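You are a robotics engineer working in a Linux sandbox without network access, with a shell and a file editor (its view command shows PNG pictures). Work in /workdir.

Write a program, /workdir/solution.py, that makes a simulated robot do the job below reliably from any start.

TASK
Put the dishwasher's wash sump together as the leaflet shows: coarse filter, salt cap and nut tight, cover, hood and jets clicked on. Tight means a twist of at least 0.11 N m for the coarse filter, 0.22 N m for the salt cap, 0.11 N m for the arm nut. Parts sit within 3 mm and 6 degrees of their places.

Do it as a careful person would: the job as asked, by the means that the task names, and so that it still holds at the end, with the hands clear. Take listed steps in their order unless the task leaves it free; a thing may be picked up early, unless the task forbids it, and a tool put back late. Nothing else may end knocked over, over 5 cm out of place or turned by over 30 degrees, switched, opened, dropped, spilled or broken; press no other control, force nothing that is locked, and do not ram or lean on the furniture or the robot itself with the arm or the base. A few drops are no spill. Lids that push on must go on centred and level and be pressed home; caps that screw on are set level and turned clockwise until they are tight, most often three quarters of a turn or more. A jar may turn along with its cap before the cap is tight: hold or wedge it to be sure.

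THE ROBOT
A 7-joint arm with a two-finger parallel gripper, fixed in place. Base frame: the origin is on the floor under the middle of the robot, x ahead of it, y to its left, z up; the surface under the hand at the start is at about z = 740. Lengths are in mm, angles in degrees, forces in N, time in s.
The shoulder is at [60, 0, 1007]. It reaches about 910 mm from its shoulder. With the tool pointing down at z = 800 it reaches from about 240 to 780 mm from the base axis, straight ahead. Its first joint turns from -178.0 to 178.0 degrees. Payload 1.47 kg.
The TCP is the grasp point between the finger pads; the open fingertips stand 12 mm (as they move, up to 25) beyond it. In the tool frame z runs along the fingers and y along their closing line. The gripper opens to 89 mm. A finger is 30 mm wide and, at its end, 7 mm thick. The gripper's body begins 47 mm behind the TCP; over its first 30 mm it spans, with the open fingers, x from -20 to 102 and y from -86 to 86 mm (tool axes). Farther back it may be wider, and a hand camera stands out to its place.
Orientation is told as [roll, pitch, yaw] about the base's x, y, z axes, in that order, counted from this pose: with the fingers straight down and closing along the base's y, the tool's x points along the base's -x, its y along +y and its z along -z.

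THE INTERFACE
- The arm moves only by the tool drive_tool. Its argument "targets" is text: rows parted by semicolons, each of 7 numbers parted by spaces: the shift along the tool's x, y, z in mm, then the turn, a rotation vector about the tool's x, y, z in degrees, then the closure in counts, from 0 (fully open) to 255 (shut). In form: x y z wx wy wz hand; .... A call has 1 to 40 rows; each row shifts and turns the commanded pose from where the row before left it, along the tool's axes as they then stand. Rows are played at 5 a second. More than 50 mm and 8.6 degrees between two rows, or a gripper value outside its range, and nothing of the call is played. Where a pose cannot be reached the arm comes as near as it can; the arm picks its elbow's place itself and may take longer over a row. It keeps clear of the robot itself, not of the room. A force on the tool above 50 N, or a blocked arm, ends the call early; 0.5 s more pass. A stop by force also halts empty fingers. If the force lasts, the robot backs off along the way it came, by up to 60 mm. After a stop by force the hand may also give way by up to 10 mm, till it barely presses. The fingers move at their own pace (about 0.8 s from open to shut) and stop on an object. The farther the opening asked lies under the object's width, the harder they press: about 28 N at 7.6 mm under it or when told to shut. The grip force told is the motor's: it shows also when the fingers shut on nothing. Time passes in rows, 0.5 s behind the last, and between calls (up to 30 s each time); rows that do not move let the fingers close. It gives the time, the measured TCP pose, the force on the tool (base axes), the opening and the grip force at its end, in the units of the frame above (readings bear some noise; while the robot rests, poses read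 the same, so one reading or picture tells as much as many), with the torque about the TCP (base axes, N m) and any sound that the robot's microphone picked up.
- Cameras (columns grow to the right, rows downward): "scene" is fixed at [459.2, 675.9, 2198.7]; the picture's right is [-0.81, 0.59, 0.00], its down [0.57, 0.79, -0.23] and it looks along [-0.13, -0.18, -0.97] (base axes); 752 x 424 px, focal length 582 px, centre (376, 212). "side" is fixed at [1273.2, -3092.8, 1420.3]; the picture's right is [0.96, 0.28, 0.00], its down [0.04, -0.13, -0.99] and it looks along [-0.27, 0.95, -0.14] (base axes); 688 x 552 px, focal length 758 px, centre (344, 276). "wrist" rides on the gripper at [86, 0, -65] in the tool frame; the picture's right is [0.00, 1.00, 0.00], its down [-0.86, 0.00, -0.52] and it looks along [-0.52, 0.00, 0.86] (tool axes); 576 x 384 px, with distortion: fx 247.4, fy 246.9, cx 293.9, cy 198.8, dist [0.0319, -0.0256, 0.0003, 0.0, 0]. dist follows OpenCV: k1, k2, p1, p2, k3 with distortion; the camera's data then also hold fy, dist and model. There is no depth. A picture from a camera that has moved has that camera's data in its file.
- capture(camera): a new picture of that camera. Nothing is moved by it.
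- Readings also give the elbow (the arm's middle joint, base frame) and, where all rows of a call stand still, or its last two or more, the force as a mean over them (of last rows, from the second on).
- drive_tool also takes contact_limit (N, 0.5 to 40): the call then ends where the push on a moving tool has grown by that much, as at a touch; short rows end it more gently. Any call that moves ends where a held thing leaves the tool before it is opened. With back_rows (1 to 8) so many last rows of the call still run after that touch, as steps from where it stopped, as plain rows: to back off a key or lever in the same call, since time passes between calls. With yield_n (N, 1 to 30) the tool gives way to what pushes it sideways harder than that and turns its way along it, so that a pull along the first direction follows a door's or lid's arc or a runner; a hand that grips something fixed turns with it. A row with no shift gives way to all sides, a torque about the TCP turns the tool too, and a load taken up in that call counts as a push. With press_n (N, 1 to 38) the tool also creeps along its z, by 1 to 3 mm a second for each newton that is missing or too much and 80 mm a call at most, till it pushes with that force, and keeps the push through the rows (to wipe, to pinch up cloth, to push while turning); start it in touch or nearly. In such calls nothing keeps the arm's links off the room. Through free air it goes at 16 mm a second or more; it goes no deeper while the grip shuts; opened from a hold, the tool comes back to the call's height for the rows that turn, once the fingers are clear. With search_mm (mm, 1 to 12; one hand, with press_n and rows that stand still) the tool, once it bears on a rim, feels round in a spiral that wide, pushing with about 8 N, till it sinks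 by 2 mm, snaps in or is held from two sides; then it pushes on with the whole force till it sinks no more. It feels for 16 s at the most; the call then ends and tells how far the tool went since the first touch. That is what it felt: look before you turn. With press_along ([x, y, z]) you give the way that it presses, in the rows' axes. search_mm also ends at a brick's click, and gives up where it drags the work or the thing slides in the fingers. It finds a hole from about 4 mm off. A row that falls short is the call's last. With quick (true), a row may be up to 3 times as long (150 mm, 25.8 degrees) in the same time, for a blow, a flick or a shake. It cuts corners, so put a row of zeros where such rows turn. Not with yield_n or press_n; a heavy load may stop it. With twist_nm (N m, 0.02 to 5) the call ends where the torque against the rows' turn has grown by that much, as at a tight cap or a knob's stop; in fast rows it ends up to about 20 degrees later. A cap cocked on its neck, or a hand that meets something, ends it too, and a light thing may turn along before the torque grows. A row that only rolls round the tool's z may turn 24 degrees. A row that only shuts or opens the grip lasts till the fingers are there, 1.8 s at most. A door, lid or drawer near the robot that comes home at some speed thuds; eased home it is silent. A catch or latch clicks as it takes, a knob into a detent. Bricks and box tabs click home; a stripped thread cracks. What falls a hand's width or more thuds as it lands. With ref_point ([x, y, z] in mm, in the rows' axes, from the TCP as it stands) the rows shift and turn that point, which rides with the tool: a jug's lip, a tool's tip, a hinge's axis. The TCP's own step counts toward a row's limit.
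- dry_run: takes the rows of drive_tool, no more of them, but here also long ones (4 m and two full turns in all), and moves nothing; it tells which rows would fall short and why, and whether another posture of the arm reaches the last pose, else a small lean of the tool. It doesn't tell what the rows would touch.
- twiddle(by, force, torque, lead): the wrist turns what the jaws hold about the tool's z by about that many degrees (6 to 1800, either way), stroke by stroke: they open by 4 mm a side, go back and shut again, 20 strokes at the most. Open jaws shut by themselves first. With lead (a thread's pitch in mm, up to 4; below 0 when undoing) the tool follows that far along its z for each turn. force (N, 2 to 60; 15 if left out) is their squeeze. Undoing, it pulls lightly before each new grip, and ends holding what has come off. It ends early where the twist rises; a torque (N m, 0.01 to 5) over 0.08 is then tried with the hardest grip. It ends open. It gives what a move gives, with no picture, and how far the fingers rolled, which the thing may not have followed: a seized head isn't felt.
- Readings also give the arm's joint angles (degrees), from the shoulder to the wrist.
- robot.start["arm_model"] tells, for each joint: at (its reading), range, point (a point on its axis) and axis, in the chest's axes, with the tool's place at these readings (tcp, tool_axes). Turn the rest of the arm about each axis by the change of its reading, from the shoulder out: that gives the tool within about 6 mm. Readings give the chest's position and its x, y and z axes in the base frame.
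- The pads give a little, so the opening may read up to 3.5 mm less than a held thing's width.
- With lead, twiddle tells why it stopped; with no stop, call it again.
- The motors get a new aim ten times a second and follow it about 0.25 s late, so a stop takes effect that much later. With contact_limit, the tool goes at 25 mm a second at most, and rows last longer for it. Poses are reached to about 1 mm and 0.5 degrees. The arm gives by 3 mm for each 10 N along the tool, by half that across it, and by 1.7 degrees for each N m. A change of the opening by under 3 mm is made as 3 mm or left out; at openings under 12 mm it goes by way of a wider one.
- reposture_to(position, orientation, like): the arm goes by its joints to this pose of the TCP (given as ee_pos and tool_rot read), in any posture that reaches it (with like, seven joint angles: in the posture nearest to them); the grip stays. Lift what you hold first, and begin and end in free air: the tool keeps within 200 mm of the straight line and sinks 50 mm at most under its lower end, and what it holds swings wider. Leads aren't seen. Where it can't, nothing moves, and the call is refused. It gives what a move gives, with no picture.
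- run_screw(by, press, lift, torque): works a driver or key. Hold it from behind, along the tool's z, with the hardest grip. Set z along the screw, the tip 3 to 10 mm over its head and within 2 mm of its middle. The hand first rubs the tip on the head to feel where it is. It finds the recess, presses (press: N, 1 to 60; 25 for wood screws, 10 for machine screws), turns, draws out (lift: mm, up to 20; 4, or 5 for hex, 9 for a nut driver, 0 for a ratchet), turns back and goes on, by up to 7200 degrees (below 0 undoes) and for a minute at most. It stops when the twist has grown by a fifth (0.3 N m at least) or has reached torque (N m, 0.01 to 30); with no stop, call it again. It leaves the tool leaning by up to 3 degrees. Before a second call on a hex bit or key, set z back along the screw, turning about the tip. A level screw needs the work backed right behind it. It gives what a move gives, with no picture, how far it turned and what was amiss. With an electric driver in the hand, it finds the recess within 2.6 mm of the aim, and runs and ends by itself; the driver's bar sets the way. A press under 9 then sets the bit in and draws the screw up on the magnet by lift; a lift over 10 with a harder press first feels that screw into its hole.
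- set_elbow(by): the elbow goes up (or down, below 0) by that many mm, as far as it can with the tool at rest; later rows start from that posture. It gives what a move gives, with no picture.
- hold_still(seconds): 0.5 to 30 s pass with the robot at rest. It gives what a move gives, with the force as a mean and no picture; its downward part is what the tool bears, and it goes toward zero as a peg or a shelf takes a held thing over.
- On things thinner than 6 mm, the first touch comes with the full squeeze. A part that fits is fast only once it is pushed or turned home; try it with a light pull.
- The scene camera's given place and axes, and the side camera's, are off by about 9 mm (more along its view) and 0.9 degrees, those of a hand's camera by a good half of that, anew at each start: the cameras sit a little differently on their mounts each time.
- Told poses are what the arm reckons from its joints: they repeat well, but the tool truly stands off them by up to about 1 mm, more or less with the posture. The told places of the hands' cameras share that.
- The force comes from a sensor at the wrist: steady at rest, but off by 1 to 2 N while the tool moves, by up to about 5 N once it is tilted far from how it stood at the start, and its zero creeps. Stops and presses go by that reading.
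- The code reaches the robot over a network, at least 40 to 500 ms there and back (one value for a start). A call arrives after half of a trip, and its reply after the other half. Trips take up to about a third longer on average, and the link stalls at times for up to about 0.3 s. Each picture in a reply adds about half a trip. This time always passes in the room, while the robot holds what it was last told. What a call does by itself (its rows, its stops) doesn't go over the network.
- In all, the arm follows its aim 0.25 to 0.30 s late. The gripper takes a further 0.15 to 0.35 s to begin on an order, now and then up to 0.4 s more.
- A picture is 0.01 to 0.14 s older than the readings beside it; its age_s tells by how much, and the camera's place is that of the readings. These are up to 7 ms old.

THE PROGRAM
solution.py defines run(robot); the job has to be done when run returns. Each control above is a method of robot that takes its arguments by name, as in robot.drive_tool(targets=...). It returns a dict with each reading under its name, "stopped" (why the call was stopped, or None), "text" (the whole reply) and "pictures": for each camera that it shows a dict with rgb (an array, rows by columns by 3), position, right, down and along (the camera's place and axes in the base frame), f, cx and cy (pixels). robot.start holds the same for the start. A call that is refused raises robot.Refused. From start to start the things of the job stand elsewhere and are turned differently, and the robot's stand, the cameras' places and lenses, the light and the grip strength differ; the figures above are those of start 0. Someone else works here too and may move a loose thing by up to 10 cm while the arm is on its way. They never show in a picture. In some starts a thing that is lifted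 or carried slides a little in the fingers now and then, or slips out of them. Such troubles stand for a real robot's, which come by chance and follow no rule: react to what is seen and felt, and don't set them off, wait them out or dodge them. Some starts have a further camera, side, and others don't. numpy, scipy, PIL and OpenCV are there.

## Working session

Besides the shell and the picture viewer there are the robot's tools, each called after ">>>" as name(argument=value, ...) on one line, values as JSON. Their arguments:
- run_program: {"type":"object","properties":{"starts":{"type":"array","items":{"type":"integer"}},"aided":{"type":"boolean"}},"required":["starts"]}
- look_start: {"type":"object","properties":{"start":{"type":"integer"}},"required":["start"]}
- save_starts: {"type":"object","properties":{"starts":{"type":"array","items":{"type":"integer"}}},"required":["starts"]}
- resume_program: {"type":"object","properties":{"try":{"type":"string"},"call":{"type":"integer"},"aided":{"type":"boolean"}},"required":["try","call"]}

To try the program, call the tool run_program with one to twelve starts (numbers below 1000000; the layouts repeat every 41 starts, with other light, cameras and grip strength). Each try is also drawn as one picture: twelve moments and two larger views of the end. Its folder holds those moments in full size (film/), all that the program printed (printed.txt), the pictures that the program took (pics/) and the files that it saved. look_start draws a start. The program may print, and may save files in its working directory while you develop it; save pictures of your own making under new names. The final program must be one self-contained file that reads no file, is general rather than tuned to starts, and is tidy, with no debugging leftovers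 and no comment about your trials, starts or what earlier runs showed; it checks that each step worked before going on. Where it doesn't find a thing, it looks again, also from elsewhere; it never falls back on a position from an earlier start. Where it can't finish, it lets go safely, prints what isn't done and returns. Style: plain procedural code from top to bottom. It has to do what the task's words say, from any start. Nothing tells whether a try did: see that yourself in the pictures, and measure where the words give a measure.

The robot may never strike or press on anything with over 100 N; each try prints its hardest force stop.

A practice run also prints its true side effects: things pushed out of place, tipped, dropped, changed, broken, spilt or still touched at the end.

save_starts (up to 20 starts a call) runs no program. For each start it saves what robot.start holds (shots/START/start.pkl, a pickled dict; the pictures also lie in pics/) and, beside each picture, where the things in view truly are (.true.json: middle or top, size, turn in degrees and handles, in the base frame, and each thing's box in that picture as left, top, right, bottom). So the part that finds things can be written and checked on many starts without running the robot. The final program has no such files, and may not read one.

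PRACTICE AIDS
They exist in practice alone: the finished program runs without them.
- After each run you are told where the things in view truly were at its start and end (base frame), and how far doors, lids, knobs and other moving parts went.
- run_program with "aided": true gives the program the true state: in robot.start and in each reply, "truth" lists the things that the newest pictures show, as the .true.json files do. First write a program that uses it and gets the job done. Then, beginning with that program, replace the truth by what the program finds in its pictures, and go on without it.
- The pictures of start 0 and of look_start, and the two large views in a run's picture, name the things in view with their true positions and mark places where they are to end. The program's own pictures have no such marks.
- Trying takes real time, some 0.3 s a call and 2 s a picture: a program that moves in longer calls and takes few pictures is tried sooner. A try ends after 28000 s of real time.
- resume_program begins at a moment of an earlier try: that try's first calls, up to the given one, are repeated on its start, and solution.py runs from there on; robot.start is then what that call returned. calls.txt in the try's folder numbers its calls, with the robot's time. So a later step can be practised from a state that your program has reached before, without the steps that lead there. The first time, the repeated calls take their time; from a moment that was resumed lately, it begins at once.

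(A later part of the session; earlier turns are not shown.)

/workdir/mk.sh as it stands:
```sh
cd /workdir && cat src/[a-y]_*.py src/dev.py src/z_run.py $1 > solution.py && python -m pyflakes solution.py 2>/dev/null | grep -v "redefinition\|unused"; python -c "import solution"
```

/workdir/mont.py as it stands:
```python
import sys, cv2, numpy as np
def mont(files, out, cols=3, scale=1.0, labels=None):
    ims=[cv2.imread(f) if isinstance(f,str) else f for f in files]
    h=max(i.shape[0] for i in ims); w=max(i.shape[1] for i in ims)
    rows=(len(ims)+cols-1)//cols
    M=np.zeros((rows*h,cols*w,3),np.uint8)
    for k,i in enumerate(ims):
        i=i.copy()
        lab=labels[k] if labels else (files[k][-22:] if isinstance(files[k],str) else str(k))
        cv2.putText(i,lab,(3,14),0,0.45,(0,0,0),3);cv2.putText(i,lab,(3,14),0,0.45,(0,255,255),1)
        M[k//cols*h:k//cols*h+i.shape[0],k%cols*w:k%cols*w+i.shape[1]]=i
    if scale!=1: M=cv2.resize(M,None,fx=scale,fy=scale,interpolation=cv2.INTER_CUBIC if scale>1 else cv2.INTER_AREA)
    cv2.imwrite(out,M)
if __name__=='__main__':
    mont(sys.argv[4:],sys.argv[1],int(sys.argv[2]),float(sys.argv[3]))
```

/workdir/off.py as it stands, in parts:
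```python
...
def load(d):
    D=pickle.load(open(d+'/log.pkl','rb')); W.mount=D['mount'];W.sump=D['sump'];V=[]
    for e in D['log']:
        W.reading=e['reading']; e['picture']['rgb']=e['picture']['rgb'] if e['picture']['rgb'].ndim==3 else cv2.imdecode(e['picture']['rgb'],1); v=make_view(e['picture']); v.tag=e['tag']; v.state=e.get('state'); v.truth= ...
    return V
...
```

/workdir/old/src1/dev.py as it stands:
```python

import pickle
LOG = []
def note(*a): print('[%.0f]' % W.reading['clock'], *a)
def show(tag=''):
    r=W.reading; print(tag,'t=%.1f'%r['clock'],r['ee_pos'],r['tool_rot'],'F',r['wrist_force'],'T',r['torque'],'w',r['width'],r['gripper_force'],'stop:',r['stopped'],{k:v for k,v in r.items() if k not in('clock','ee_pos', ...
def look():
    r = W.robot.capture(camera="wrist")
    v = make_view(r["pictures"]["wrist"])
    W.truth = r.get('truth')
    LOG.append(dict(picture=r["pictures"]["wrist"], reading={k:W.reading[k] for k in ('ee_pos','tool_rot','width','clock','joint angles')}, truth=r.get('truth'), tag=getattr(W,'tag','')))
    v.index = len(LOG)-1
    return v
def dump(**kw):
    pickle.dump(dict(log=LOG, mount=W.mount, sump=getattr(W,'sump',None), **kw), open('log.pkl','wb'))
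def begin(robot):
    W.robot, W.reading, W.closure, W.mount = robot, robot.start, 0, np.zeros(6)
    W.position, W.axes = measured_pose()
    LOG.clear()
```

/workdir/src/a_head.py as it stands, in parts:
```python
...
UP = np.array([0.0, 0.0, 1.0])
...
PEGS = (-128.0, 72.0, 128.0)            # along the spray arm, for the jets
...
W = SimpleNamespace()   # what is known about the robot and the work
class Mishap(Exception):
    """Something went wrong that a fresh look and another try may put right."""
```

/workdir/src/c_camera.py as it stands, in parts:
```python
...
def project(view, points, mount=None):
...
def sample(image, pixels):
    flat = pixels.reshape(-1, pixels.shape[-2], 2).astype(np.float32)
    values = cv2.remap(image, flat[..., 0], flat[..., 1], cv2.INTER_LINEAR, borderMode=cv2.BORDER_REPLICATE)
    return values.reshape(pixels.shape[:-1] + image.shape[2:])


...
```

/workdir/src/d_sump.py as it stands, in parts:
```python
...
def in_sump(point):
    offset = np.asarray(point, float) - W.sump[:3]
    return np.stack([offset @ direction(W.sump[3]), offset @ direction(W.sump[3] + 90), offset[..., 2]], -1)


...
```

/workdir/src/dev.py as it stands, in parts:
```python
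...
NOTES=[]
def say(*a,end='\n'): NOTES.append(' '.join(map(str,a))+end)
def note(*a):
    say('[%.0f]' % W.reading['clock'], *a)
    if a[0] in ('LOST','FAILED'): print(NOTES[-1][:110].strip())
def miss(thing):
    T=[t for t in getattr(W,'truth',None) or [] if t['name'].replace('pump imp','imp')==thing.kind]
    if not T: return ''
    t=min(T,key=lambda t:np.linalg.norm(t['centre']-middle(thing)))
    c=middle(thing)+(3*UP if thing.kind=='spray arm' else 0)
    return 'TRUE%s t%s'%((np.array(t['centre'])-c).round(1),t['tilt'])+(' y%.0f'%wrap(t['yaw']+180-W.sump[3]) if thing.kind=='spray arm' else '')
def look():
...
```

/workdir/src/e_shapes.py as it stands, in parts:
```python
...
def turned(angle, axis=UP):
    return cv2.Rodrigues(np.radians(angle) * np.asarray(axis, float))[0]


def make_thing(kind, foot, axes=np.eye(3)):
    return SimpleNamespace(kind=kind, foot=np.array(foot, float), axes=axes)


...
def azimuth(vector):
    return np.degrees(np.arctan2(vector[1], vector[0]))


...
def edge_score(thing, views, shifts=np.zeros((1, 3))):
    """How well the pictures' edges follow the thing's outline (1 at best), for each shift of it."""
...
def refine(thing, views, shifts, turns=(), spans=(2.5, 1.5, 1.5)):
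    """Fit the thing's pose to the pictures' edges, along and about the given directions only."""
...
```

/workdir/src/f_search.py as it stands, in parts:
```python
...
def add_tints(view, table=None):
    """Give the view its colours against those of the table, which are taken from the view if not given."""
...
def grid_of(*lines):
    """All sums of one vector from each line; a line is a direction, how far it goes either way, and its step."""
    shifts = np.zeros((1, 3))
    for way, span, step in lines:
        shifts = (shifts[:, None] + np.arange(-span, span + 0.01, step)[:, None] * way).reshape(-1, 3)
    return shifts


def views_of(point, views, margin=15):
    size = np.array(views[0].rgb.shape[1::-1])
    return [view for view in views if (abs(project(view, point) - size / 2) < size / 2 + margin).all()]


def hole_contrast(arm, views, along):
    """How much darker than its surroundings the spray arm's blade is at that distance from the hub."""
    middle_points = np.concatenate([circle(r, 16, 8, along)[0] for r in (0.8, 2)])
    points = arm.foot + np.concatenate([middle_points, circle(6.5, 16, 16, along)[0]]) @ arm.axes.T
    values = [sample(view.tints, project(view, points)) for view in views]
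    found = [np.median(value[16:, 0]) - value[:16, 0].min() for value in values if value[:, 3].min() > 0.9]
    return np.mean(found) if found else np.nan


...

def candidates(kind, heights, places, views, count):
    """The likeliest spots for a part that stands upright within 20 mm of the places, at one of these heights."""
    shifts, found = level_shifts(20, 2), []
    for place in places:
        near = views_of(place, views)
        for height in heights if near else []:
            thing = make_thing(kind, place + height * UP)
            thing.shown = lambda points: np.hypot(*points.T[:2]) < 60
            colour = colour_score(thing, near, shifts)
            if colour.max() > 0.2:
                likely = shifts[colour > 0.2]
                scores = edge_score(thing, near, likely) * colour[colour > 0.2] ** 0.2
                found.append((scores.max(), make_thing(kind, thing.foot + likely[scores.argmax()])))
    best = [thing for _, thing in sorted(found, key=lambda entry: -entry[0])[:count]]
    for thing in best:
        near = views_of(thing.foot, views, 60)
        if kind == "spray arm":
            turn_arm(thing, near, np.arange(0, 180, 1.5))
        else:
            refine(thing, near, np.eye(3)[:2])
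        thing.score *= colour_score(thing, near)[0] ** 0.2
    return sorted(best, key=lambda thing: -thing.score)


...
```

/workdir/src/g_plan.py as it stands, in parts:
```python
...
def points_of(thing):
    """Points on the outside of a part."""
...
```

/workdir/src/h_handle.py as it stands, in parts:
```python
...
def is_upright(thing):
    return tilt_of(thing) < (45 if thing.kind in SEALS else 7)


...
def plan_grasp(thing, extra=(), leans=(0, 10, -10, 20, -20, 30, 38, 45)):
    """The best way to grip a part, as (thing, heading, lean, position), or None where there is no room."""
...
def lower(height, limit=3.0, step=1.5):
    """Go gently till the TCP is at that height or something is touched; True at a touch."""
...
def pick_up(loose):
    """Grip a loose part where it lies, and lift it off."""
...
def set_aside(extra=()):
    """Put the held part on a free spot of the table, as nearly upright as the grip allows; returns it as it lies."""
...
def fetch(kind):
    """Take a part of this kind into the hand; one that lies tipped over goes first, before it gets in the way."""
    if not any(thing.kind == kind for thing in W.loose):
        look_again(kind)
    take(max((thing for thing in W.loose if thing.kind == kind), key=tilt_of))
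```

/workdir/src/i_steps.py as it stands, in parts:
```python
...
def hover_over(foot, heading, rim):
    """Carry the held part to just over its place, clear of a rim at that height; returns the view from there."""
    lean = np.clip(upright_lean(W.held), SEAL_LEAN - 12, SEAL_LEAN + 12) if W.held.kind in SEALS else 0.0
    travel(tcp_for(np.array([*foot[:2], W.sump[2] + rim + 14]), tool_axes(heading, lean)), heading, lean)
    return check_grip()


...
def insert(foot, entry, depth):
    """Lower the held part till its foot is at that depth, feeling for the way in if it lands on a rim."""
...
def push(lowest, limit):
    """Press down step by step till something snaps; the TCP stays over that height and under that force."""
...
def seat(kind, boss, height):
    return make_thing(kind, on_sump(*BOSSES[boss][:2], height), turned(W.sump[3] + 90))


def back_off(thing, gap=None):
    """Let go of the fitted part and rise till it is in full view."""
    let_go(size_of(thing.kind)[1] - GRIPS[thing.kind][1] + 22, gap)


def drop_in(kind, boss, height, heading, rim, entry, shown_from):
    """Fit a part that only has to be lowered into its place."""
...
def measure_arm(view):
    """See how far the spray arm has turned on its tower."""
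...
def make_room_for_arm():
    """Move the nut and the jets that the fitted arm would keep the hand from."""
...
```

```bash
cd /workdir; cat src/i_steps.py src/z_run.py src/dev.py off.py sh.py; cat x2.py
```

```text
# ---------------------------------------------------------------- fitting the parts

def hover_over(foot, heading, rim):
    """Carry the held part to just over its place, clear of a rim at that height; returns the view from there."""
    lean = np.clip(upright_lean(W.held), SEAL_LEAN - 12, SEAL_LEAN + 12) if W.held.kind in SEALS else 0.0
    travel(tcp_for(np.array([*foot[:2], W.sump[2] + rim + 14]), tool_axes(heading, lean)), heading, lean)
    return check_grip()


def foot_height():
    return in_sump(carried().foot)[2]


def line_up(foot, entry):
    """Bring the held part to just over the height where it enters its place, and centre it there."""
    goal = tcp_for(np.array([*foot[:2], W.sump[2] + entry + 3]), W.axes)
    move([*goal[:2], W.position[2]])
    lower(goal[2], 3, 3)
    correct_pose(0.35)


def insert(foot, entry, depth):
    """Lower the held part till its foot is at that depth, feeling for the way in if it lands on a rim."""
    line_up(foot, entry)
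    lower(W.position[2] - foot_height() + depth - 2.5)
    note("inserted to", round(foot_height(), 1), "of", depth, force())
    if foot_height() > depth + 2:
        drive(3 * [(W.position, W.axes)], press_n=9, search_mm=3)
        note("SEARCH", W.reading["stopped"], W.reading["ee_pos"], force())
        W.position, W.axes = measured_pose()
        lower(W.position[2] - foot_height() + depth - 2.5)
        note("inserted to", round(foot_height(), 1), "of", depth, force())
    if foot_height() > depth + 2:
        raise Mishap("the %s does not go in" % W.held.kind)


def push(lowest, limit):
    """Press down step by step till something snaps; the TCP stays over that height and under that force."""
    start, base = W.position, force()[2]
    inward = -direction(bearing(start))
    for depth in np.arange(1.5, 22, 1.5):
        drive([(start - depth * UP + 0.2 * depth * inward, W.axes)] * 2)
        say("%.1f:%.0f" % (W.reading["ee_pos"][2] - lowest, force()[2]), end=" ")
        if "snap" in W.heard or force()[2] - base > limit or W.reading["ee_pos"][2] < lowest or W.reading["stopped"]:
            break
    move([*start[:2], W.reading["ee_pos"][2]], step=3)
    return "snap" in W.heard


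def press_home(thing):
    """Click a part on with the shut fingertips."""
    top = thing.foot[2] + size_of(thing.kind)[1] + tip_length(0)
    move([*thing.foot[:2], max(top + 14, W.position[2])])
    set_opening(0)
    lower(top - 2)
    snapped = push(top - 2, 33)
    move(W.position + 20 * UP)
    return snapped


def twist():
    return W.reading["torque"][2]


def screw(foot, first, last, pitch, torque):
    """Turn the held part clockwise in strokes between two headings till it takes that torque; returns the turn."""
    kind, total, snug = W.held.kind, 0.0, False
    lowest = foot[2] + GRIPS[kind][1] + tip_length(GRIPS[kind][0])
    height, base = W.position[2], twist()
    for _ in range(30):
        position = W.position
        if snug:
            for turn in np.arange(1.5, min(first - last, 60), 1.5):
                drive([(position, tool_axes(first - turn))] * 2)
                say("%.2f" % (twist() - base), end=" ")
                if twist() - base > torque:
                    return total + turn
            snug = False
        else:
            far = height - lowest > pitch * (first - last + 250) / 360
            turns = np.linspace(0, first - last, int((first - last) / (20 if far else 8)) + 2)
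            snug = bool(drive([(position - (0.8 + pitch * (40 if far else turn) / 360) * UP, tool_axes(first - turn))
                               for turn in turns], twist_nm=0.6 * torque))
            turn = wrap(first - bearing(foot)) - wrap(heading_and_lean(W.axes)[0] - bearing(foot))
        total += turn
        say("|%d F%.0f,%.0f T%.2f" % (total, np.hypot(*force()[:2]), force()[2], twist() - base), end=" ")
        height = max(lowest, height - pitch * turn / 360)
        held, W.held = W.held, None
        set_opening(GRIPS[kind][0] + 8)
        heading = first - turn
        move([*foot[:2], height], heading, 0)
        drive([(W.position, tool_axes(h)) for h in np.linspace(heading, first, int(turn / 22) + 2)[1:]] + [(W.position, tool_axes(first))])
        base = twist()
        if abs(set_opening(0) - GRIPS[kind][0]) > 3:
            set_opening(GRIPS[kind][0] + 8)
            raise Mishap("the %s came off its thread" % kind)
        W.held = held
    raise Mishap("the %s does not get tight" % kind)


def shows_in_place(thing, view, shown_from):
    """Whether the part shows in its place, rather than higher or not at all."""
    seen = make_thing(thing.kind, thing.foot, thing.axes)
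    seen.shown = lambda points: points[:, 2] > shown_from
    shifts = grid_of((np.eye(3)[0], 0.7, 0.7), (np.eye(3)[1], 0.7, 0.7), (UP, 12, 0.5)) + 9 * UP
    scores = edge_score(seen, [view], shifts)
    low = shifts[:, 2] < 2.6
    note("SITS", thing.kind, "score %.2f against %.2f" % (scores[low].max(), scores[~low].max()), miss(thing))
    return scores[low].max() > max(0.22, scores[~low].max())


def confirm(thing, shown_from=-1.0):
    """Make sure that a part sits in its place, if need be by looks from other sides."""
    if not shows_in_place(thing, look(), shown_from):
        if sum(shows_in_place(thing, view, shown_from) for view in look_round(middle(thing))) < 2:
            raise Mishap("the %s does not sit in its place" % thing.kind)


def seat(kind, boss, height):
    return make_thing(kind, on_sump(*BOSSES[boss][:2], height), turned(W.sump[3] + 90))


def back_off(thing, gap=None):
    """Let go of the fitted part and rise till it is in full view."""
    let_go(size_of(thing.kind)[1] - GRIPS[thing.kind][1] + 22, gap)


def drop_in(kind, boss, height, heading, rim, entry, shown_from):
    """Fit a part that only has to be lowered into its place."""
    thing = seat(kind, boss, height)
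    fetch(kind)
    if kind == "spray arm":
        heading = 90 if W.held.axes[0, 0] > 0 else -90
    hover_over(thing.foot, W.sump[3] + heading, rim)
    insert(thing.foot, entry, height)
    back_off(thing)
    if kind == "bearing ring":
        move(W.position + 15 * UP)
    confirm(thing, shown_from)
    return thing


def click_on(kind, boss, height, heading):
    """Fit a part that is pushed on till it snaps."""
    thing = seat(kind, boss, height)
    fetch(kind)
    hover_over(thing.foot, W.sump[3] + heading, 46)
    W.heard = ""
    insert(thing.foot, BOSSES[boss][2], height + 1.5)
    snapped = "snap" in W.heard or push(W.position[2] - 3.5, 27)
    back_off(thing)
    if not (snapped or press_home(thing)):
        raise Mishap("the %s does not click on" % kind)
    confirm(thing)
    return thing


def screw_on(kind, boss, height, first, last, rim, start, pitch, torque):
    """Fit a part that is set on its thread and turned tight."""
    thing = seat(kind, boss, height)
    fetch(kind)
    hover_over(thing.foot, W.sump[3] + first, rim)
    insert(thing.foot, rim, start)
    total = screw(thing.foot, W.sump[3] + first, W.sump[3] + last, pitch, torque)
    note("tight after", total)
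    back_off(thing)
    confirm(thing, 30 if kind == "coarse filter" else -1)
    return thing


def seal_lies(thing):
    """Look whether all of a seal that shows is down on its seat."""
    view = add_tints(look(), W.table)
    rubber = (likeness(thing.kind, view.tints[..., :3], 1.3) > 0.3) & (view.clear > 0)
    radius = size_of(thing.kind)[0] - 2
    scale = view.focal[0] / np.linalg.norm(camera(view)[1] - thing.foot)
    around, seated = np.zeros((2, *rubber.shape), np.uint8)
    outside = np.concatenate([circle(radius + 14, z, 24)[0] for z in (-8, 28)])
    cv2.fillConvexPoly(around, cv2.convexHull(np.round(project(view, thing.foot + outside)).astype(np.int32)), 1)
    ring = np.round(project(view, thing.foot + circle(radius, 1.8, 48)[0])).astype(np.int32)
    cv2.polylines(seated, [ring], True, 1, int(9 * scale))
    down, astray = (rubber & (seated > 0)).sum() / scale ** 2, (rubber & (around > seated)).sum() / scale ** 2
    note("SEAL down %.0f astray %.0f" % (down, astray), miss(thing))
    return down > 120 and astray < 0.2 * down


def centre_seal(thing, boss):
    """Bring the held seal down over its boss, till the picture shows it centred with a finger on the rim."""
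    rim = BOSSES[boss][2]
    line_up(thing.foot, rim + 6)
    top = W.position[2]
    lower(top - 14, 3)
    low = W.position[2] + 0.7
    for _ in range(6):
        move([*W.position[:2], low + 5], step=5)
        move([*W.position[:2], low], step=2.5)
        error = (find_rim(boss, check_grip()) - carried().foot) * [1, 1, 0]
        note("seal off by", error.round(2), "down %.1f" % (top - low))
        if np.linalg.norm(error) < 0.35:
            return
        move([*W.position[:2], low + 3], step=3)
        move(W.position + 0.8 * error)


def comb(thing, boss):
    """Wipe a seal that hangs on the rim outward with a finger on either side, and push it down."""
    gap = 2 * PROFILES[thing.kind][0][0] + 2
    rim = W.sump[2] + BOSSES[boss][2] + tip_length(gap - 10)
    set_opening(gap - 10)
    correct_pose(0.4)
    lower(rim + 10, 3, 4)
    lower(rim - 2, 3)
    note("comb at", W.position[2] - rim)
    set_opening(gap)
    lower(thing.foot[2] + 3.6 + tip_length(gap), 6)
    note("comb", W.position[2] - thing.foot[2] - 3.6 - tip_length(gap))
    move([*thing.foot[:2], rim + 30], step=12)


def seal_is_on(thing, boss, helping):
    """Look from two sides whether a seal lies on its seat, helping it down if it does not."""
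    for heading in (-125, -50) if boss == "salt" else (-125, 140):
        travel([*thing.foot[:2], W.sump[2] + BOSSES[boss][2] + 54], W.sump[3] + heading, 0, 60)
        if seal_lies(thing):
            return True
        if helping:
            comb(thing, boss)
            if seal_lies(thing):
                return True
    return False


def lay_seal(kind, boss, height):
    """Let a soft seal fall round its boss."""
    thing = seat(kind, boss, height)
    fallen = [other for other in W.loose if other.kind == kind and np.linalg.norm(other.foot[:2] - thing.foot[:2]) < 4]
    if fallen and seal_is_on(thing, boss, True):
        W.loose = [other for other in W.loose if other.kind != kind]
        return thing
    fetch(kind)
    points, over = obstacles(), on_sump(*BOSSES[boss][:3]) + 14 * UP
    now = heading_and_lean(W.axes)[0]

    def merit(heading):
        axes = tool_axes(heading, SEAL_LEAN)
        return min(pose_margin(points, tcp_for(over, axes), axes, [12]), 9) - abs(wrap(heading - now)) / 120

    hover_over(thing.foot, max(bearing(over) + np.arange(-150, 151, 10.0), key=merit), 46)
    centre_seal(thing, boss)
    let_go(25, 11)
    if not seal_is_on(thing, boss, True):
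        raise Mishap("the %s does not lie on its seat" % kind)
    return thing


def fitted_arm():
    return next(thing for thing in W.fitted if thing.kind == "spray arm")


def measure_arm(view):
    """See how far the spray arm has turned on its tower."""
    arm = fitted_arm()
    choices = [make_thing(arm.kind, arm.foot, turned(angle) @ arm.axes) for angle in np.arange(-30, 30.1, 0.5)]
    best = refine(max(choices, key=lambda choice: edge_score(choice, [view])[0]), [view], [], [UP])
    arm.axes = best.axes
    note("arm yaw", round(azimuth(arm.axes[:, 0]) - W.sump[3], 1), round(best.score, 2), miss(arm))


def click_jet(kind, peg):
    """Push a jet on to a peg of the spray arm."""
    arm = fitted_arm()
    fetch(kind)
    measure_arm(hover_over(arm.foot + peg * arm.axes[:, 0], W.sump[3] + (-90 if peg > 0 else 90), 125))
    thing = make_thing(kind, arm.foot + peg * arm.axes[:, 0] + 16 * UP)
    W.heard = ""
    insert(thing.foot, 112, 105)
    if "snap" not in W.heard and not push(W.position[2] - 12, 21) and not lower(W.position[2] + 14, 5):
        raise Mishap("a jet does not click on")
    back_off(thing)
    return thing


def make_room_for_arm():
    """Move the nut and the jets that the fitted arm would keep the hand from."""
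    arm = [points_of(seat("spray arm", "tower", 88))]
    for thing in [thing for thing in W.loose if thing.kind in ("arm nut", "spray jet")]:
        if not is_upright(thing) or plan_grasp(thing, arm, leans=(0,)) is None:
            W.was_upright = is_upright(thing)
            pick_up(thing)
            set_aside(arm)


STEPS = [
    (drop_in, "fine filter", "bowl", 12, 115, 46, 24, 28),
    (drop_in, "filter plate", "bowl", 39, 115, 58, 44, 4),
    (screw_on, "coarse filter", "bowl", 22, 120, -120, 58, 26.7, 4.8, 0.18),
    (drop_in, "check valve", "valve", 12, -110, 44, 32, 19),
    (drop_in, "impeller", "pump", 12, -120, 44, 34, 21),
    (lay_seal, "pump seal", "pump", 22),
    (click_on, "valve hood", "valve", 21, -110),
    (click_on, "pump cover", "pump", 26, -125),
    (lay_seal, "salt seal", "salt", 26),
    (screw_on, "salt cap", "salt", 30, -45, -128, 46, 36.8, 3.2, 0.33),
    (drop_in, "bearing ring", "tower", 84, 0, 118, 106, -1),
    (drop_in, "spray arm", "tower", 88, 90, 118, 106, -1),
    (screw_on, "arm nut", "tower", 107, 130, -130, 118, 113.9, 1.2, 0.18),
    (click_jet, "spray jet", PEGS[0]),
    (click_jet, "spray jet", PEGS[1]),
    (click_jet, "spray jet", PEGS[2]),
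]


def recover(kind):
    """After a mishap: get the hand free and look where the parts are."""
    W.position, W.axes = measured_pose()
    drive(6 * [(W.position, W.axes)])
    if W.position[2] < W.sump[2] + 170:
        lower(W.position[2] + 30, 15, 5)
    if W.held:
        W.was_upright = False
        set_aside()
    else:
        withdraw()
        look_again(kind)


def carry_out(fit, kind, *details):
    """Do one step of the leaflet, with further tries after mishaps; returns whether it got done."""
    for attempt in range(6):
        try:
            if attempt:
                recover(kind)
            if kind == "spray arm":
                make_room_for_arm()
            W.fitted.append(fit(kind, *details))
            return True
        except (Mishap, W.robot.Refused) as mishap:
            note("LOST", mishap)
            if "not found" in str(mishap): break
    return False


def run(robot):
    begin(robot)
    W.held, W.heard, W.loose, W.fitted, W.blocked, W.rest, W.leaflet = None, "", [], [], [], np.zeros((0, 3)), (140, 20, 0)
    try:
        measure_sump(find_sump())
        take_stock()
        for step in STEPS:
            W.tag = str(step[1])
            if not carry_out(*step):
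                note("FAILED", step[1])
                break
        withdraw()
        look()
    except Mishap as failure:
        note("FAILED", failure)
    finally:
        dump()

import pickle
LOG = []
np.set_printoptions(suppress=True, legacy='1.25')
NOTES=[]
def say(*a,end='\n'): NOTES.append(' '.join(map(str,a))+end)
def note(*a):
    say('[%.0f]' % W.reading['clock'], *a)
    if a[0] in ('LOST','FAILED'): print(NOTES[-1][:110].strip())
def miss(thing):
    T=[t for t in getattr(W,'truth',None) or [] if t['name'].replace('pump imp','imp')==thing.kind]
    if not T: return ''
    t=min(T,key=lambda t:np.linalg.norm(t['centre']-middle(thing)))
    c=middle(thing)+(3*UP if thing.kind=='spray arm' else 0)
    return 'TRUE%s t%s'%((np.array(t['centre'])-c).round(1),t['tilt'])+(' y%.0f'%wrap(t['yaw']+180-W.sump[3]) if thing.kind=='spray arm' else '')
def look():
    r = W.robot.capture(camera="wrist")
    v = make_view(r["pictures"]["wrist"])
    W.truth = r.get('truth')
    p=dict(r["pictures"]["wrist"]); p['rgb']=cv2.imencode('.png',p['rgb'])[1]
    import sys, copy
    LOG.append(dict(picture=p, reading={k:W.reading[k] for k in ('ee_pos','tool_rot','width','clock','joint angles')}, truth=r.get('truth'), tag=getattr(W,'tag','')+' '+sys._getframe(1).f_code.co_name,
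        state=copy.deepcopy({k:[SimpleNamespace(kind=t.kind,foot=t.foot,axes=t.axes) for t in x] if isinstance(x,list) else x for k,x in vars(W).items() if k not in ('robot','reading','truth')})))
    v.index = len(LOG)-1
    return v
def dump(**kw):
    open('notes.txt','w').write(''.join(NOTES))
    pickle.dump(dict(log=LOG, mount=W.mount, sump=getattr(W,'sump',None), **kw), open('log.pkl','wb'))
def begin(robot):
    W.robot, W.reading, W.closure, W.mount, W.tag = robot, robot.start, 0, np.zeros(6), ''
    W.position, W.axes = measured_pose()
    LOG.clear(); NOTES.clear()
import glob,pickle,json,sys,time
exec(''.join(open(f).read() for f in sorted(glob.glob('/workdir/src/[a-y]_*.py'))))
exec(open('/workdir/src/dev.py').read())
from mont import mont
def load(d):
    D=pickle.load(open(d+'/log.pkl','rb')); W.mount=D['mount'];W.sump=D['sump'];V=[]
    for e in D['log']:
        W.reading=e['reading']; e['picture']['rgb']=e['picture']['rgb'] if e['picture']['rgb'].ndim==3 else cv2.imdecode(e['picture']['rgb'],1); v=make_view(e['picture']); v.tag=e['tag']; v.state=e.get('state'); v.truth=e['truth']; v.clock=e['reading']['clock']; v.index=len(V); V.append(v)
    return V
def back(v,px,z):
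    axes,place=camera(v); K=np.array([[v.focal[0],0,v.centre[0]],[0,v.focal[1],v.centre[1]],[0,0,1]])
    n=cv2.undistortPoints(np.array([[px]],float),K,v.dist)[0,0]; d=np.r_[n,1]@axes
    return place+d*(W.sump[2]+z-place[2])/d[2]
def overlay(v,things,centre=None,k=3.2,half=50,dots=True):
    c=project(v,middle(things[0]) if centre is None else centre); x0,y0=int(c[0])-half,int(c[1])-half
    I=cv2.warpAffine(v.rgb[...,::-1],np.array([[k,0,-k*x0],[0,k,-k*y0]],float),(int(2*half*k),)*2,flags=cv2.INTER_CUBIC); I=(255*(I/255)**0.7).astype(np.uint8)
    for t in things if dots else []:
        for q in project(v,outline(t,v)[0]): cv2.circle(I,tuple(np.round((q-[x0,y0])*k*16).astype(int)),12,(0,0,255) if 'pump seal' not in t.kind else (255,255,0),-1,cv2.LINE_AA,4)
    return I
import sys,pickle,cv2
from mont import mont
d=sys.argv[1]; D=pickle.load(open(d+'/log.pkl','rb'))['log']
for e in D: e['picture']['rgb']=e['picture']['rgb'] if e['picture']['rgb'].ndim==3 else cv2.imdecode(e['picture']['rgb'],1)
sel=sys.argv[2] if len(sys.argv)>2 else ''
idx=[i for i,e in enumerate(D) if any(s in e['tag'] for s in sel.split(','))] if not sel[:1].isdigit() else eval('list(range(%s))'%sel.replace(':',',')) if ':' in sel else [int(x) for x in sel.split(',')]
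idx=[i for i in idx if i<len(D)]
full=len(sys.argv)>3
ims=[D[i]['picture']['rgb'][...,::-1].copy() if full else D[i]['picture']['rgb'][110:384,150:440,::-1].copy() for i in idx]
mont(ims,'v/a.png',3 if full else 6,1.0,['%d %s'%(i,D[i]['tag']) for i in idx])
from off import *
import off
out=[]
for s in (0,1,2,4,5,7,8,9,10,11,12,13):
    V=load('runs/026_start%d'%s); L=[add_tints(v) for v in V if 'look_down' in v.tag][:6]
    W.table=np.median([v.table for v in L],axis=0); W.reading=dict(width=4,clock=0)
    line=''
    for v in V:
        off.look=lambda: v; W.truth=v.truth
        if v.tag=='spray arm sight':
            a=[t for t in v.state['loose'] if t.kind=='spray arm'][0]; a=make_thing(a.kind,a.foot,a.axes)
            line+=' holes %.2f %.2f'%(hole_contrast(a,L,-72),hole_contrast(a,L,72)); sight(a); line+=' close %.2f %.2f %s'%(hole_contrast(a,[v],-72),hole_contrast(a,[v],72),miss(a)[-5:])
        if 'seal sits' in v.tag and v.tool[2,0]<0.1:
            k=v.tag[:9]; seal_lies(seat(k,k[:4],22 if k[0]=='p' else 26)); line+=' | '+NOTES[-1].strip()[9:].split('TRUE')[0]+NOTES[-1].strip()[-3:]
        if 'check_grip' in v.tag and 'seal' not in v.tag:
            W.held=v.state['held']; check_grip()
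            if 'True' in NOTES[-1]: out.append('%d %s %s'%(s,v.tag[:10],NOTES[-1].strip()[12:]))
    print(s,line)
print('\n'.join(out))
```

```bash
cd /workdir; cat > x2.py <<'EOF'
from off import *
import off
ims=[];labs=[]
def strip(v,a,z,k=4):
    x,y=np.meshgrid(np.arange(-150,150,1/k),np.arange(-22,22,1/k))
    P=a.foot+np.stack([x,y,0*x+z],-1)@a.axes.T
    px=project(v,P).astype(np.float32)
    return cv2.remap(v.rgb[...,::-1],px[...,0],px[...,1],cv2.INTER_CUBIC)
rows=[]
for s in (0,9,4):
    V=load('runs/026_start%d'%s); L=[add_tints(v) for v in V if 'look_down' in v.tag][:6]
    for v in V:
        if v.tag=='spray arm sight':
            a=[t for t in v.state['loose'] if t.kind=='spray arm'][0]
            t=[t for t in v.truth if t['name']=='spray arm'][0]
            print(s,in_sump(a.foot),azimuth(a.axes[:,0]),t['yaw'],t['centre'])
            for w in views_of(a.foot,L,0)[:2]+[v]: rows.append(strip(w,a,16))
            break
cv2.imwrite('v/a.png',np.vstack(rows))
EOF
python x2.py
```

```text
0 [-154.28220846  -33.1107445     0.        ] 135.39694058345387 -44.0 [228.0, 336.0, 752.0]
9 [-132.28917053  -51.23902413    0.        ] -49.683684870212225 -50.0 [257.0, 339.0, 752.0]
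4 [-159.11402066   43.4756518     0.        ] 129.8986642817029 -50.0 [170.0, 316.0, 752.0]
```

View /workdir/v/a.png

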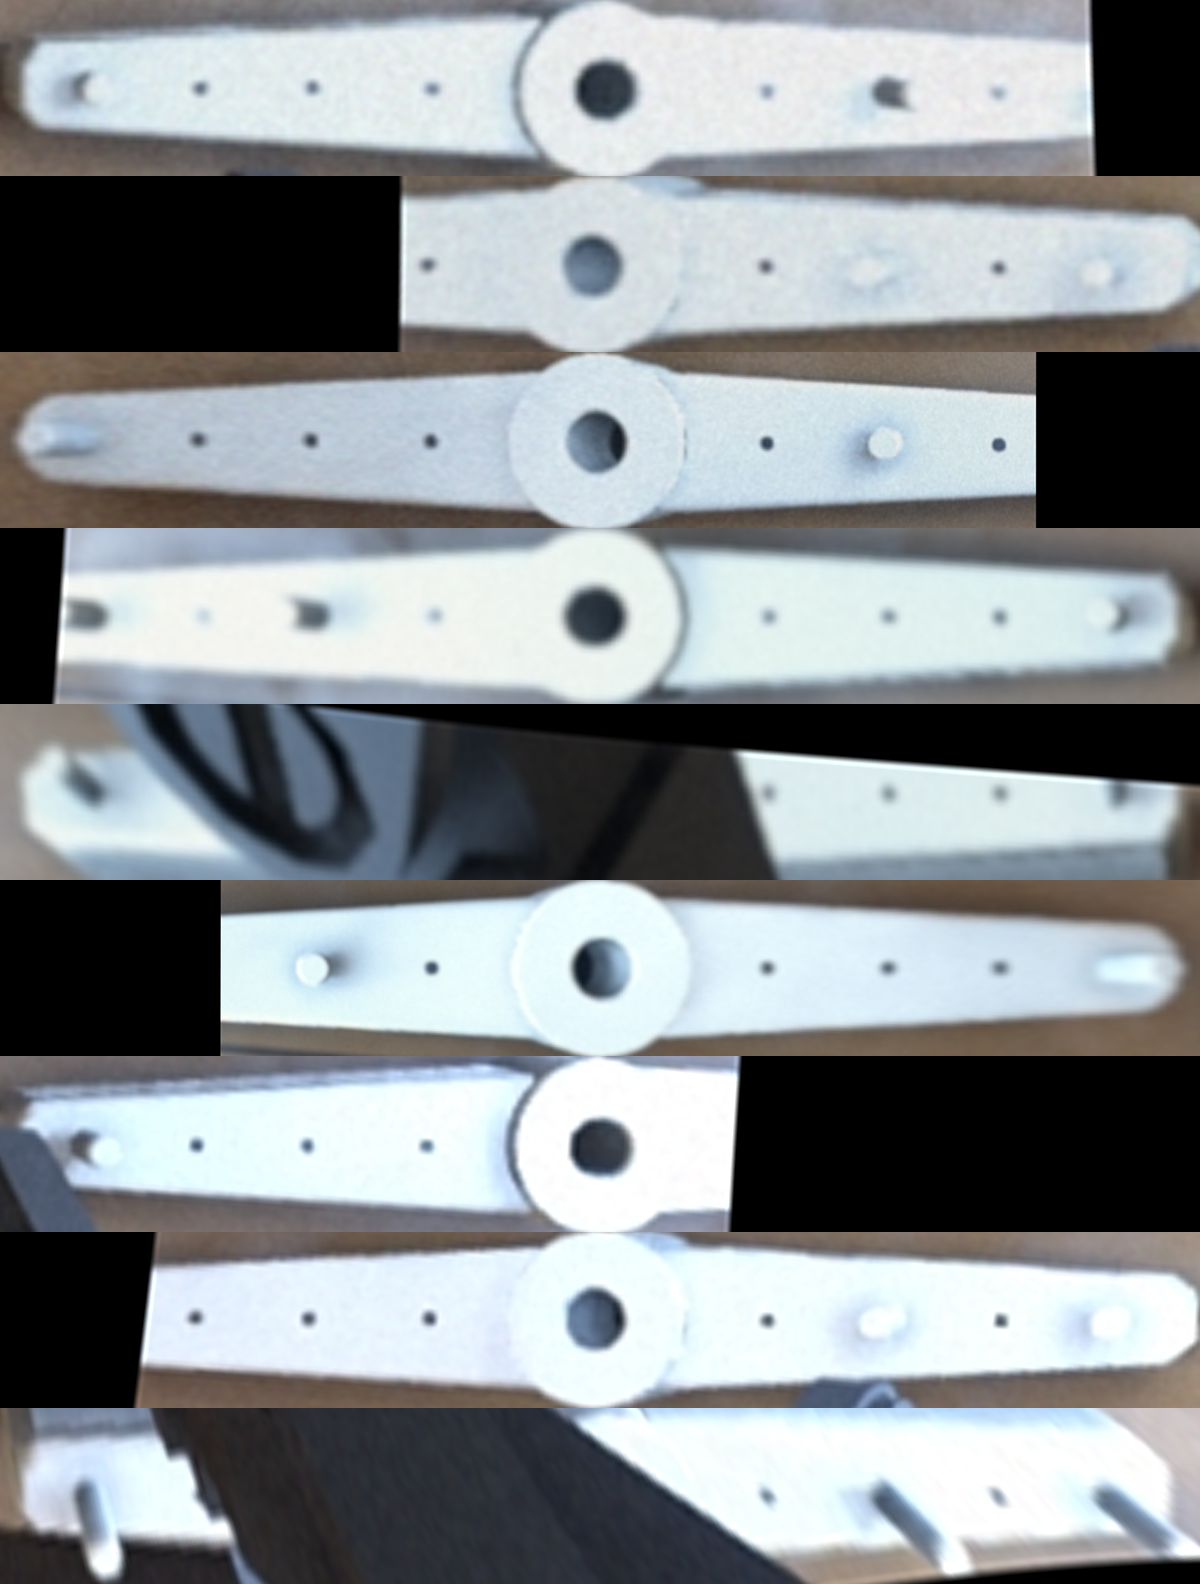

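```bash
cd /workdir; python - <<'EOF'
import re
p='src/f_search.py'; s=open(p).read()
a=s.index('def hole_contrast'); b=s.index('def candidates')
s=s[:a]+'''def peg_evidence(arm, views):
    """Above zero where the middle peg is on the arm's +x blade; on the other, three nozzles look alike."""
    patch, total = grid_of((arm.axes[:, 0], 5, 0.5), (arm.axes[:, 1], 5, 0.5)) + 16 * arm.axes[:, 2], 0.0
    for view in views:
        for side in (-1, 1):
            pixels = project(view, arm.foot + patch + side * np.array([42, PEGS[1], 100])[:, None, None] * arm.axes[:, 0])
            if sample(view.clear, pixels).min() > 0.9:
                inner, spot, outer = (values - np.median(values) for values in sample(view.tone, pixels).mean(2))
                nozzle = (inner + outer) / 2
                if inner @ outer > 0.5 * np.linalg.norm(inner) * np.linalg.norm(outer):
                    oddness = ((spot - nozzle) ** 2).sum() / (nozzle ** 2).sum()
                    total += side * np.clip(np.log(oddness / 0.45), -1.5, 1.5)
                    say("%d:%.2f" % (side, oddness), end=" ")
    return total


def turn_arm(arm, views, angles):
    """Turn the spray arm about its hub to where its blades and pegs are seen."""
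    choices = [make_thing(arm.kind, arm.foot, turned(angle) @ arm.axes) for angle in angles]
    arm.axes = max(choices, key=lambda choice: edge_score(choice, views)[0]).axes
    refine(arm, views, np.eye(3)[:2], [UP])
    if peg_evidence(arm, views) < 0:
        arm.axes = arm.axes @ turned(180)
    return refine(arm, views, np.eye(3)[:2], [UP])


'''+s[b:]
open(p,'w').write(s)
p='src/i_steps.py'; s=open(p).read()
s=s.replace("down > 120","down > 70")
open(p,'w').write(s)
EOF
cat > x2.py <<'EOF'
from off import *
import off
for s in (0,1,2,4,5,7,8,9,10,11,12,13):
    V=load('runs/026_start%d'%s); L=[add_tints(v) for v in V if 'look_down' in v.tag][:6]
    W.table=np.median([v.table for v in L],axis=0); W.reading=dict(width=4,clock=0)
    a=[t for v in V if v.state and v.state.get('loose') for t in v.state['loose'] if t.kind=='spray arm'][0]; a=make_thing(a.kind,a.foot,a.axes)
    NOTES.clear(); e=peg_evidence(a,views_of(a.foot,L,60)); line='%.1f ['%e+''.join(NOTES)+']'
    for v in V:
        if v.tag=='spray arm sight':
            a=[t for t in v.state['loose'] if t.kind=='spray arm'][0]; a=make_thing(a.kind,a.foot,a.axes); refine(a,[v],np.eye(3)[:2],[UP])
            NOTES.clear(); e=peg_evidence(a,[v]); line+=' sight %.1f ['%e+''.join(NOTES)+']'
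        if v.tag.startswith('spray arm') and 'sits' in v.tag:
            a=seat('spray arm','tower',88); refine(a,[v],[],[UP])
            NOTES.clear(); e=peg_evidence(a,[v]); line+=' fitted %.1f ['%e+''.join(NOTES)+']'
    print(s,line)
EOF
python x2.py
```

```text
0 7.0 [-1:0.03 1:13.19 1:1.22 -1:0.02 1:2.14 ] sight 2.6 [-1:0.01 1:1.34 ] fitted 2.5 [-1:0.01 1:1.24 ]
1 8.5 [-1:0.04 -1:0.01 1:1.69 1:1.53 -1:0.01 1:2.54 ] sight 1.5 [1:10.63 ] fitted 1.5 [1:9.03 ]
2 5.4 [-1:0.01 1:1.15 -1:0.01 1:2.57 ] sight 1.5 [-1:0.03 ] fitted 1.5 [-1:0.03 ]
4 7.0 [-1:0.01 -1:0.01 1:1.22 -1:0.01 1:2.46 ] sight 0.0 [] sight 1.5 [1:54.87 ] fitted 1.5 [1:24.07 ]
5 5.5 [-1:0.01 1:1.23 -1:0.00 1:2.82 ] sight 1.5 [-1:0.01 ] fitted 1.5 [-1:0.02 ]
7 5.3 [-1:0.04 1:1.02 -1:0.01 1:2.76 ] sight 1.5 [-1:0.01 ] fitted 1.5 [-1:0.01 ]
8 8.4 [-1:0.05 -1:0.01 1:2.75 1:1.10 -1:0.01 1:3.18 ] sight 1.5 [-1:0.01 ] fitted 1.5 [-1:0.01 ]
9 -8.9 [-1:27.40 1:0.01 -1:3.56 -1:1.78 -1:2.06 1:0.01 ] sight -1.5 [1:0.01 ] fitted -1.5 [1:0.02 ]
10 8.3 [-1:0.02 -1:0.01 1:1.64 1:1.31 -1:0.01 1:1.91 ] sight 2.6 [-1:0.01 1:1.38 ] fitted 1.5 [-1:0.01 ]
11 7.3 [-1:0.02 -1:0.01 1:1.58 -1:0.01 1:2.76 ] sight 0.0 [] sight 1.5 [1:5.17 ] fitted 1.5 [1:7.23 ]
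12 5.3 [-1:0.02 1:0.99 -1:0.03 1:2.55 ] sight 0.0 [] sight 3.0 [-1:0.00 1:5.95 ] fitted 3.0 [-1:0.01 1:8.53 ]
13 5.4 [-1:0.02 1:1.08 -1:0.01 1:2.14 ] sight 1.5 [-1:0.01 ] fitted 1.5 [-1:0.01 ]
```

```bash
cd /workdir; python - <<'EOF'
p='src/f_search.py'; s=open(p).read()
s=s.replace('oddness / 0.45','oddness / 0.3').replace('''                    say("%d:%.2f" % (side, oddness), end=" ")\n''','')
open(p,'w').write(s)
p='src/i_steps.py'; s=open(p).read()
a=s.index('def fitted_arm'); b=s.index('STEPS = [')
s=s[:a]+'''def measure_arm(arm, view):
    """See how far the spray arm has turned on its tower."""
    choices = [make_thing(arm.kind, arm.foot, turned(angle) @ arm.axes) for angle in np.arange(-30, 30.1, 0.5)]
    best = refine(max(choices, key=lambda choice: edge_score(choice, [view])[0]), [view], [], [UP])
    arm.axes = best.axes
    note("arm yaw", round(azimuth(arm.axes[:, 0]) - W.sump[3], 1), round(best.score, 2), miss(arm))


def fit_arm(kind, *details):
    """Put the spray arm on, after moving the nut and the jets that it would keep the hand from."""
    blades = [points_of(seat(kind, "tower", 88))]
    for thing in [thing for thing in W.loose if thing.kind in ("arm nut", "spray jet")]:
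        if not is_upright(thing) or plan_grasp(thing, blades, leans=(0,)) is None:
            W.was_upright = is_upright(thing)
            pick_up(thing)
            set_aside(blades)
    arm = drop_in(kind, *details)
    view = look()
    measure_arm(arm, view)
    if peg_evidence(arm, [view]) < 0:
        note("ARM REVERSED")
        arm.axes = arm.axes @ turned(180)
    return arm


def click_jet(kind, peg):
    """Push a jet on to a peg of the spray arm."""
    arm = next(thing for thing in W.fitted if thing.kind == "spray arm")
    fetch(kind)
    measure_arm(arm, hover_over(arm.foot + peg * arm.axes[:, 0], azimuth(-peg * arm.axes[:, 0]), 125))
    thing = make_thing(kind, arm.foot + peg * arm.axes[:, 0] + 16 * UP)
    W.heard = ""
    insert(thing.foot, 112, 105)
    if "snap" not in W.heard and not push(W.position[2] - 12, 21) and not lower(W.position[2] + 14, 5):
        raise Mishap("a jet does not click on")
    back_off(thing)
    return thing


'''+s[b:]
s=s.replace('(drop_in, "spray arm"','(fit_arm, "spray arm"')
open(p,'w').write(s)
p='src/z_run.py'; s=open(p).read()
s=s.replace('''            if kind == "spray arm":
                make_room_for_arm()
''','')
open(p,'w').write(s)
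EOF
sh mk.sh
```

```text
(no output)
```

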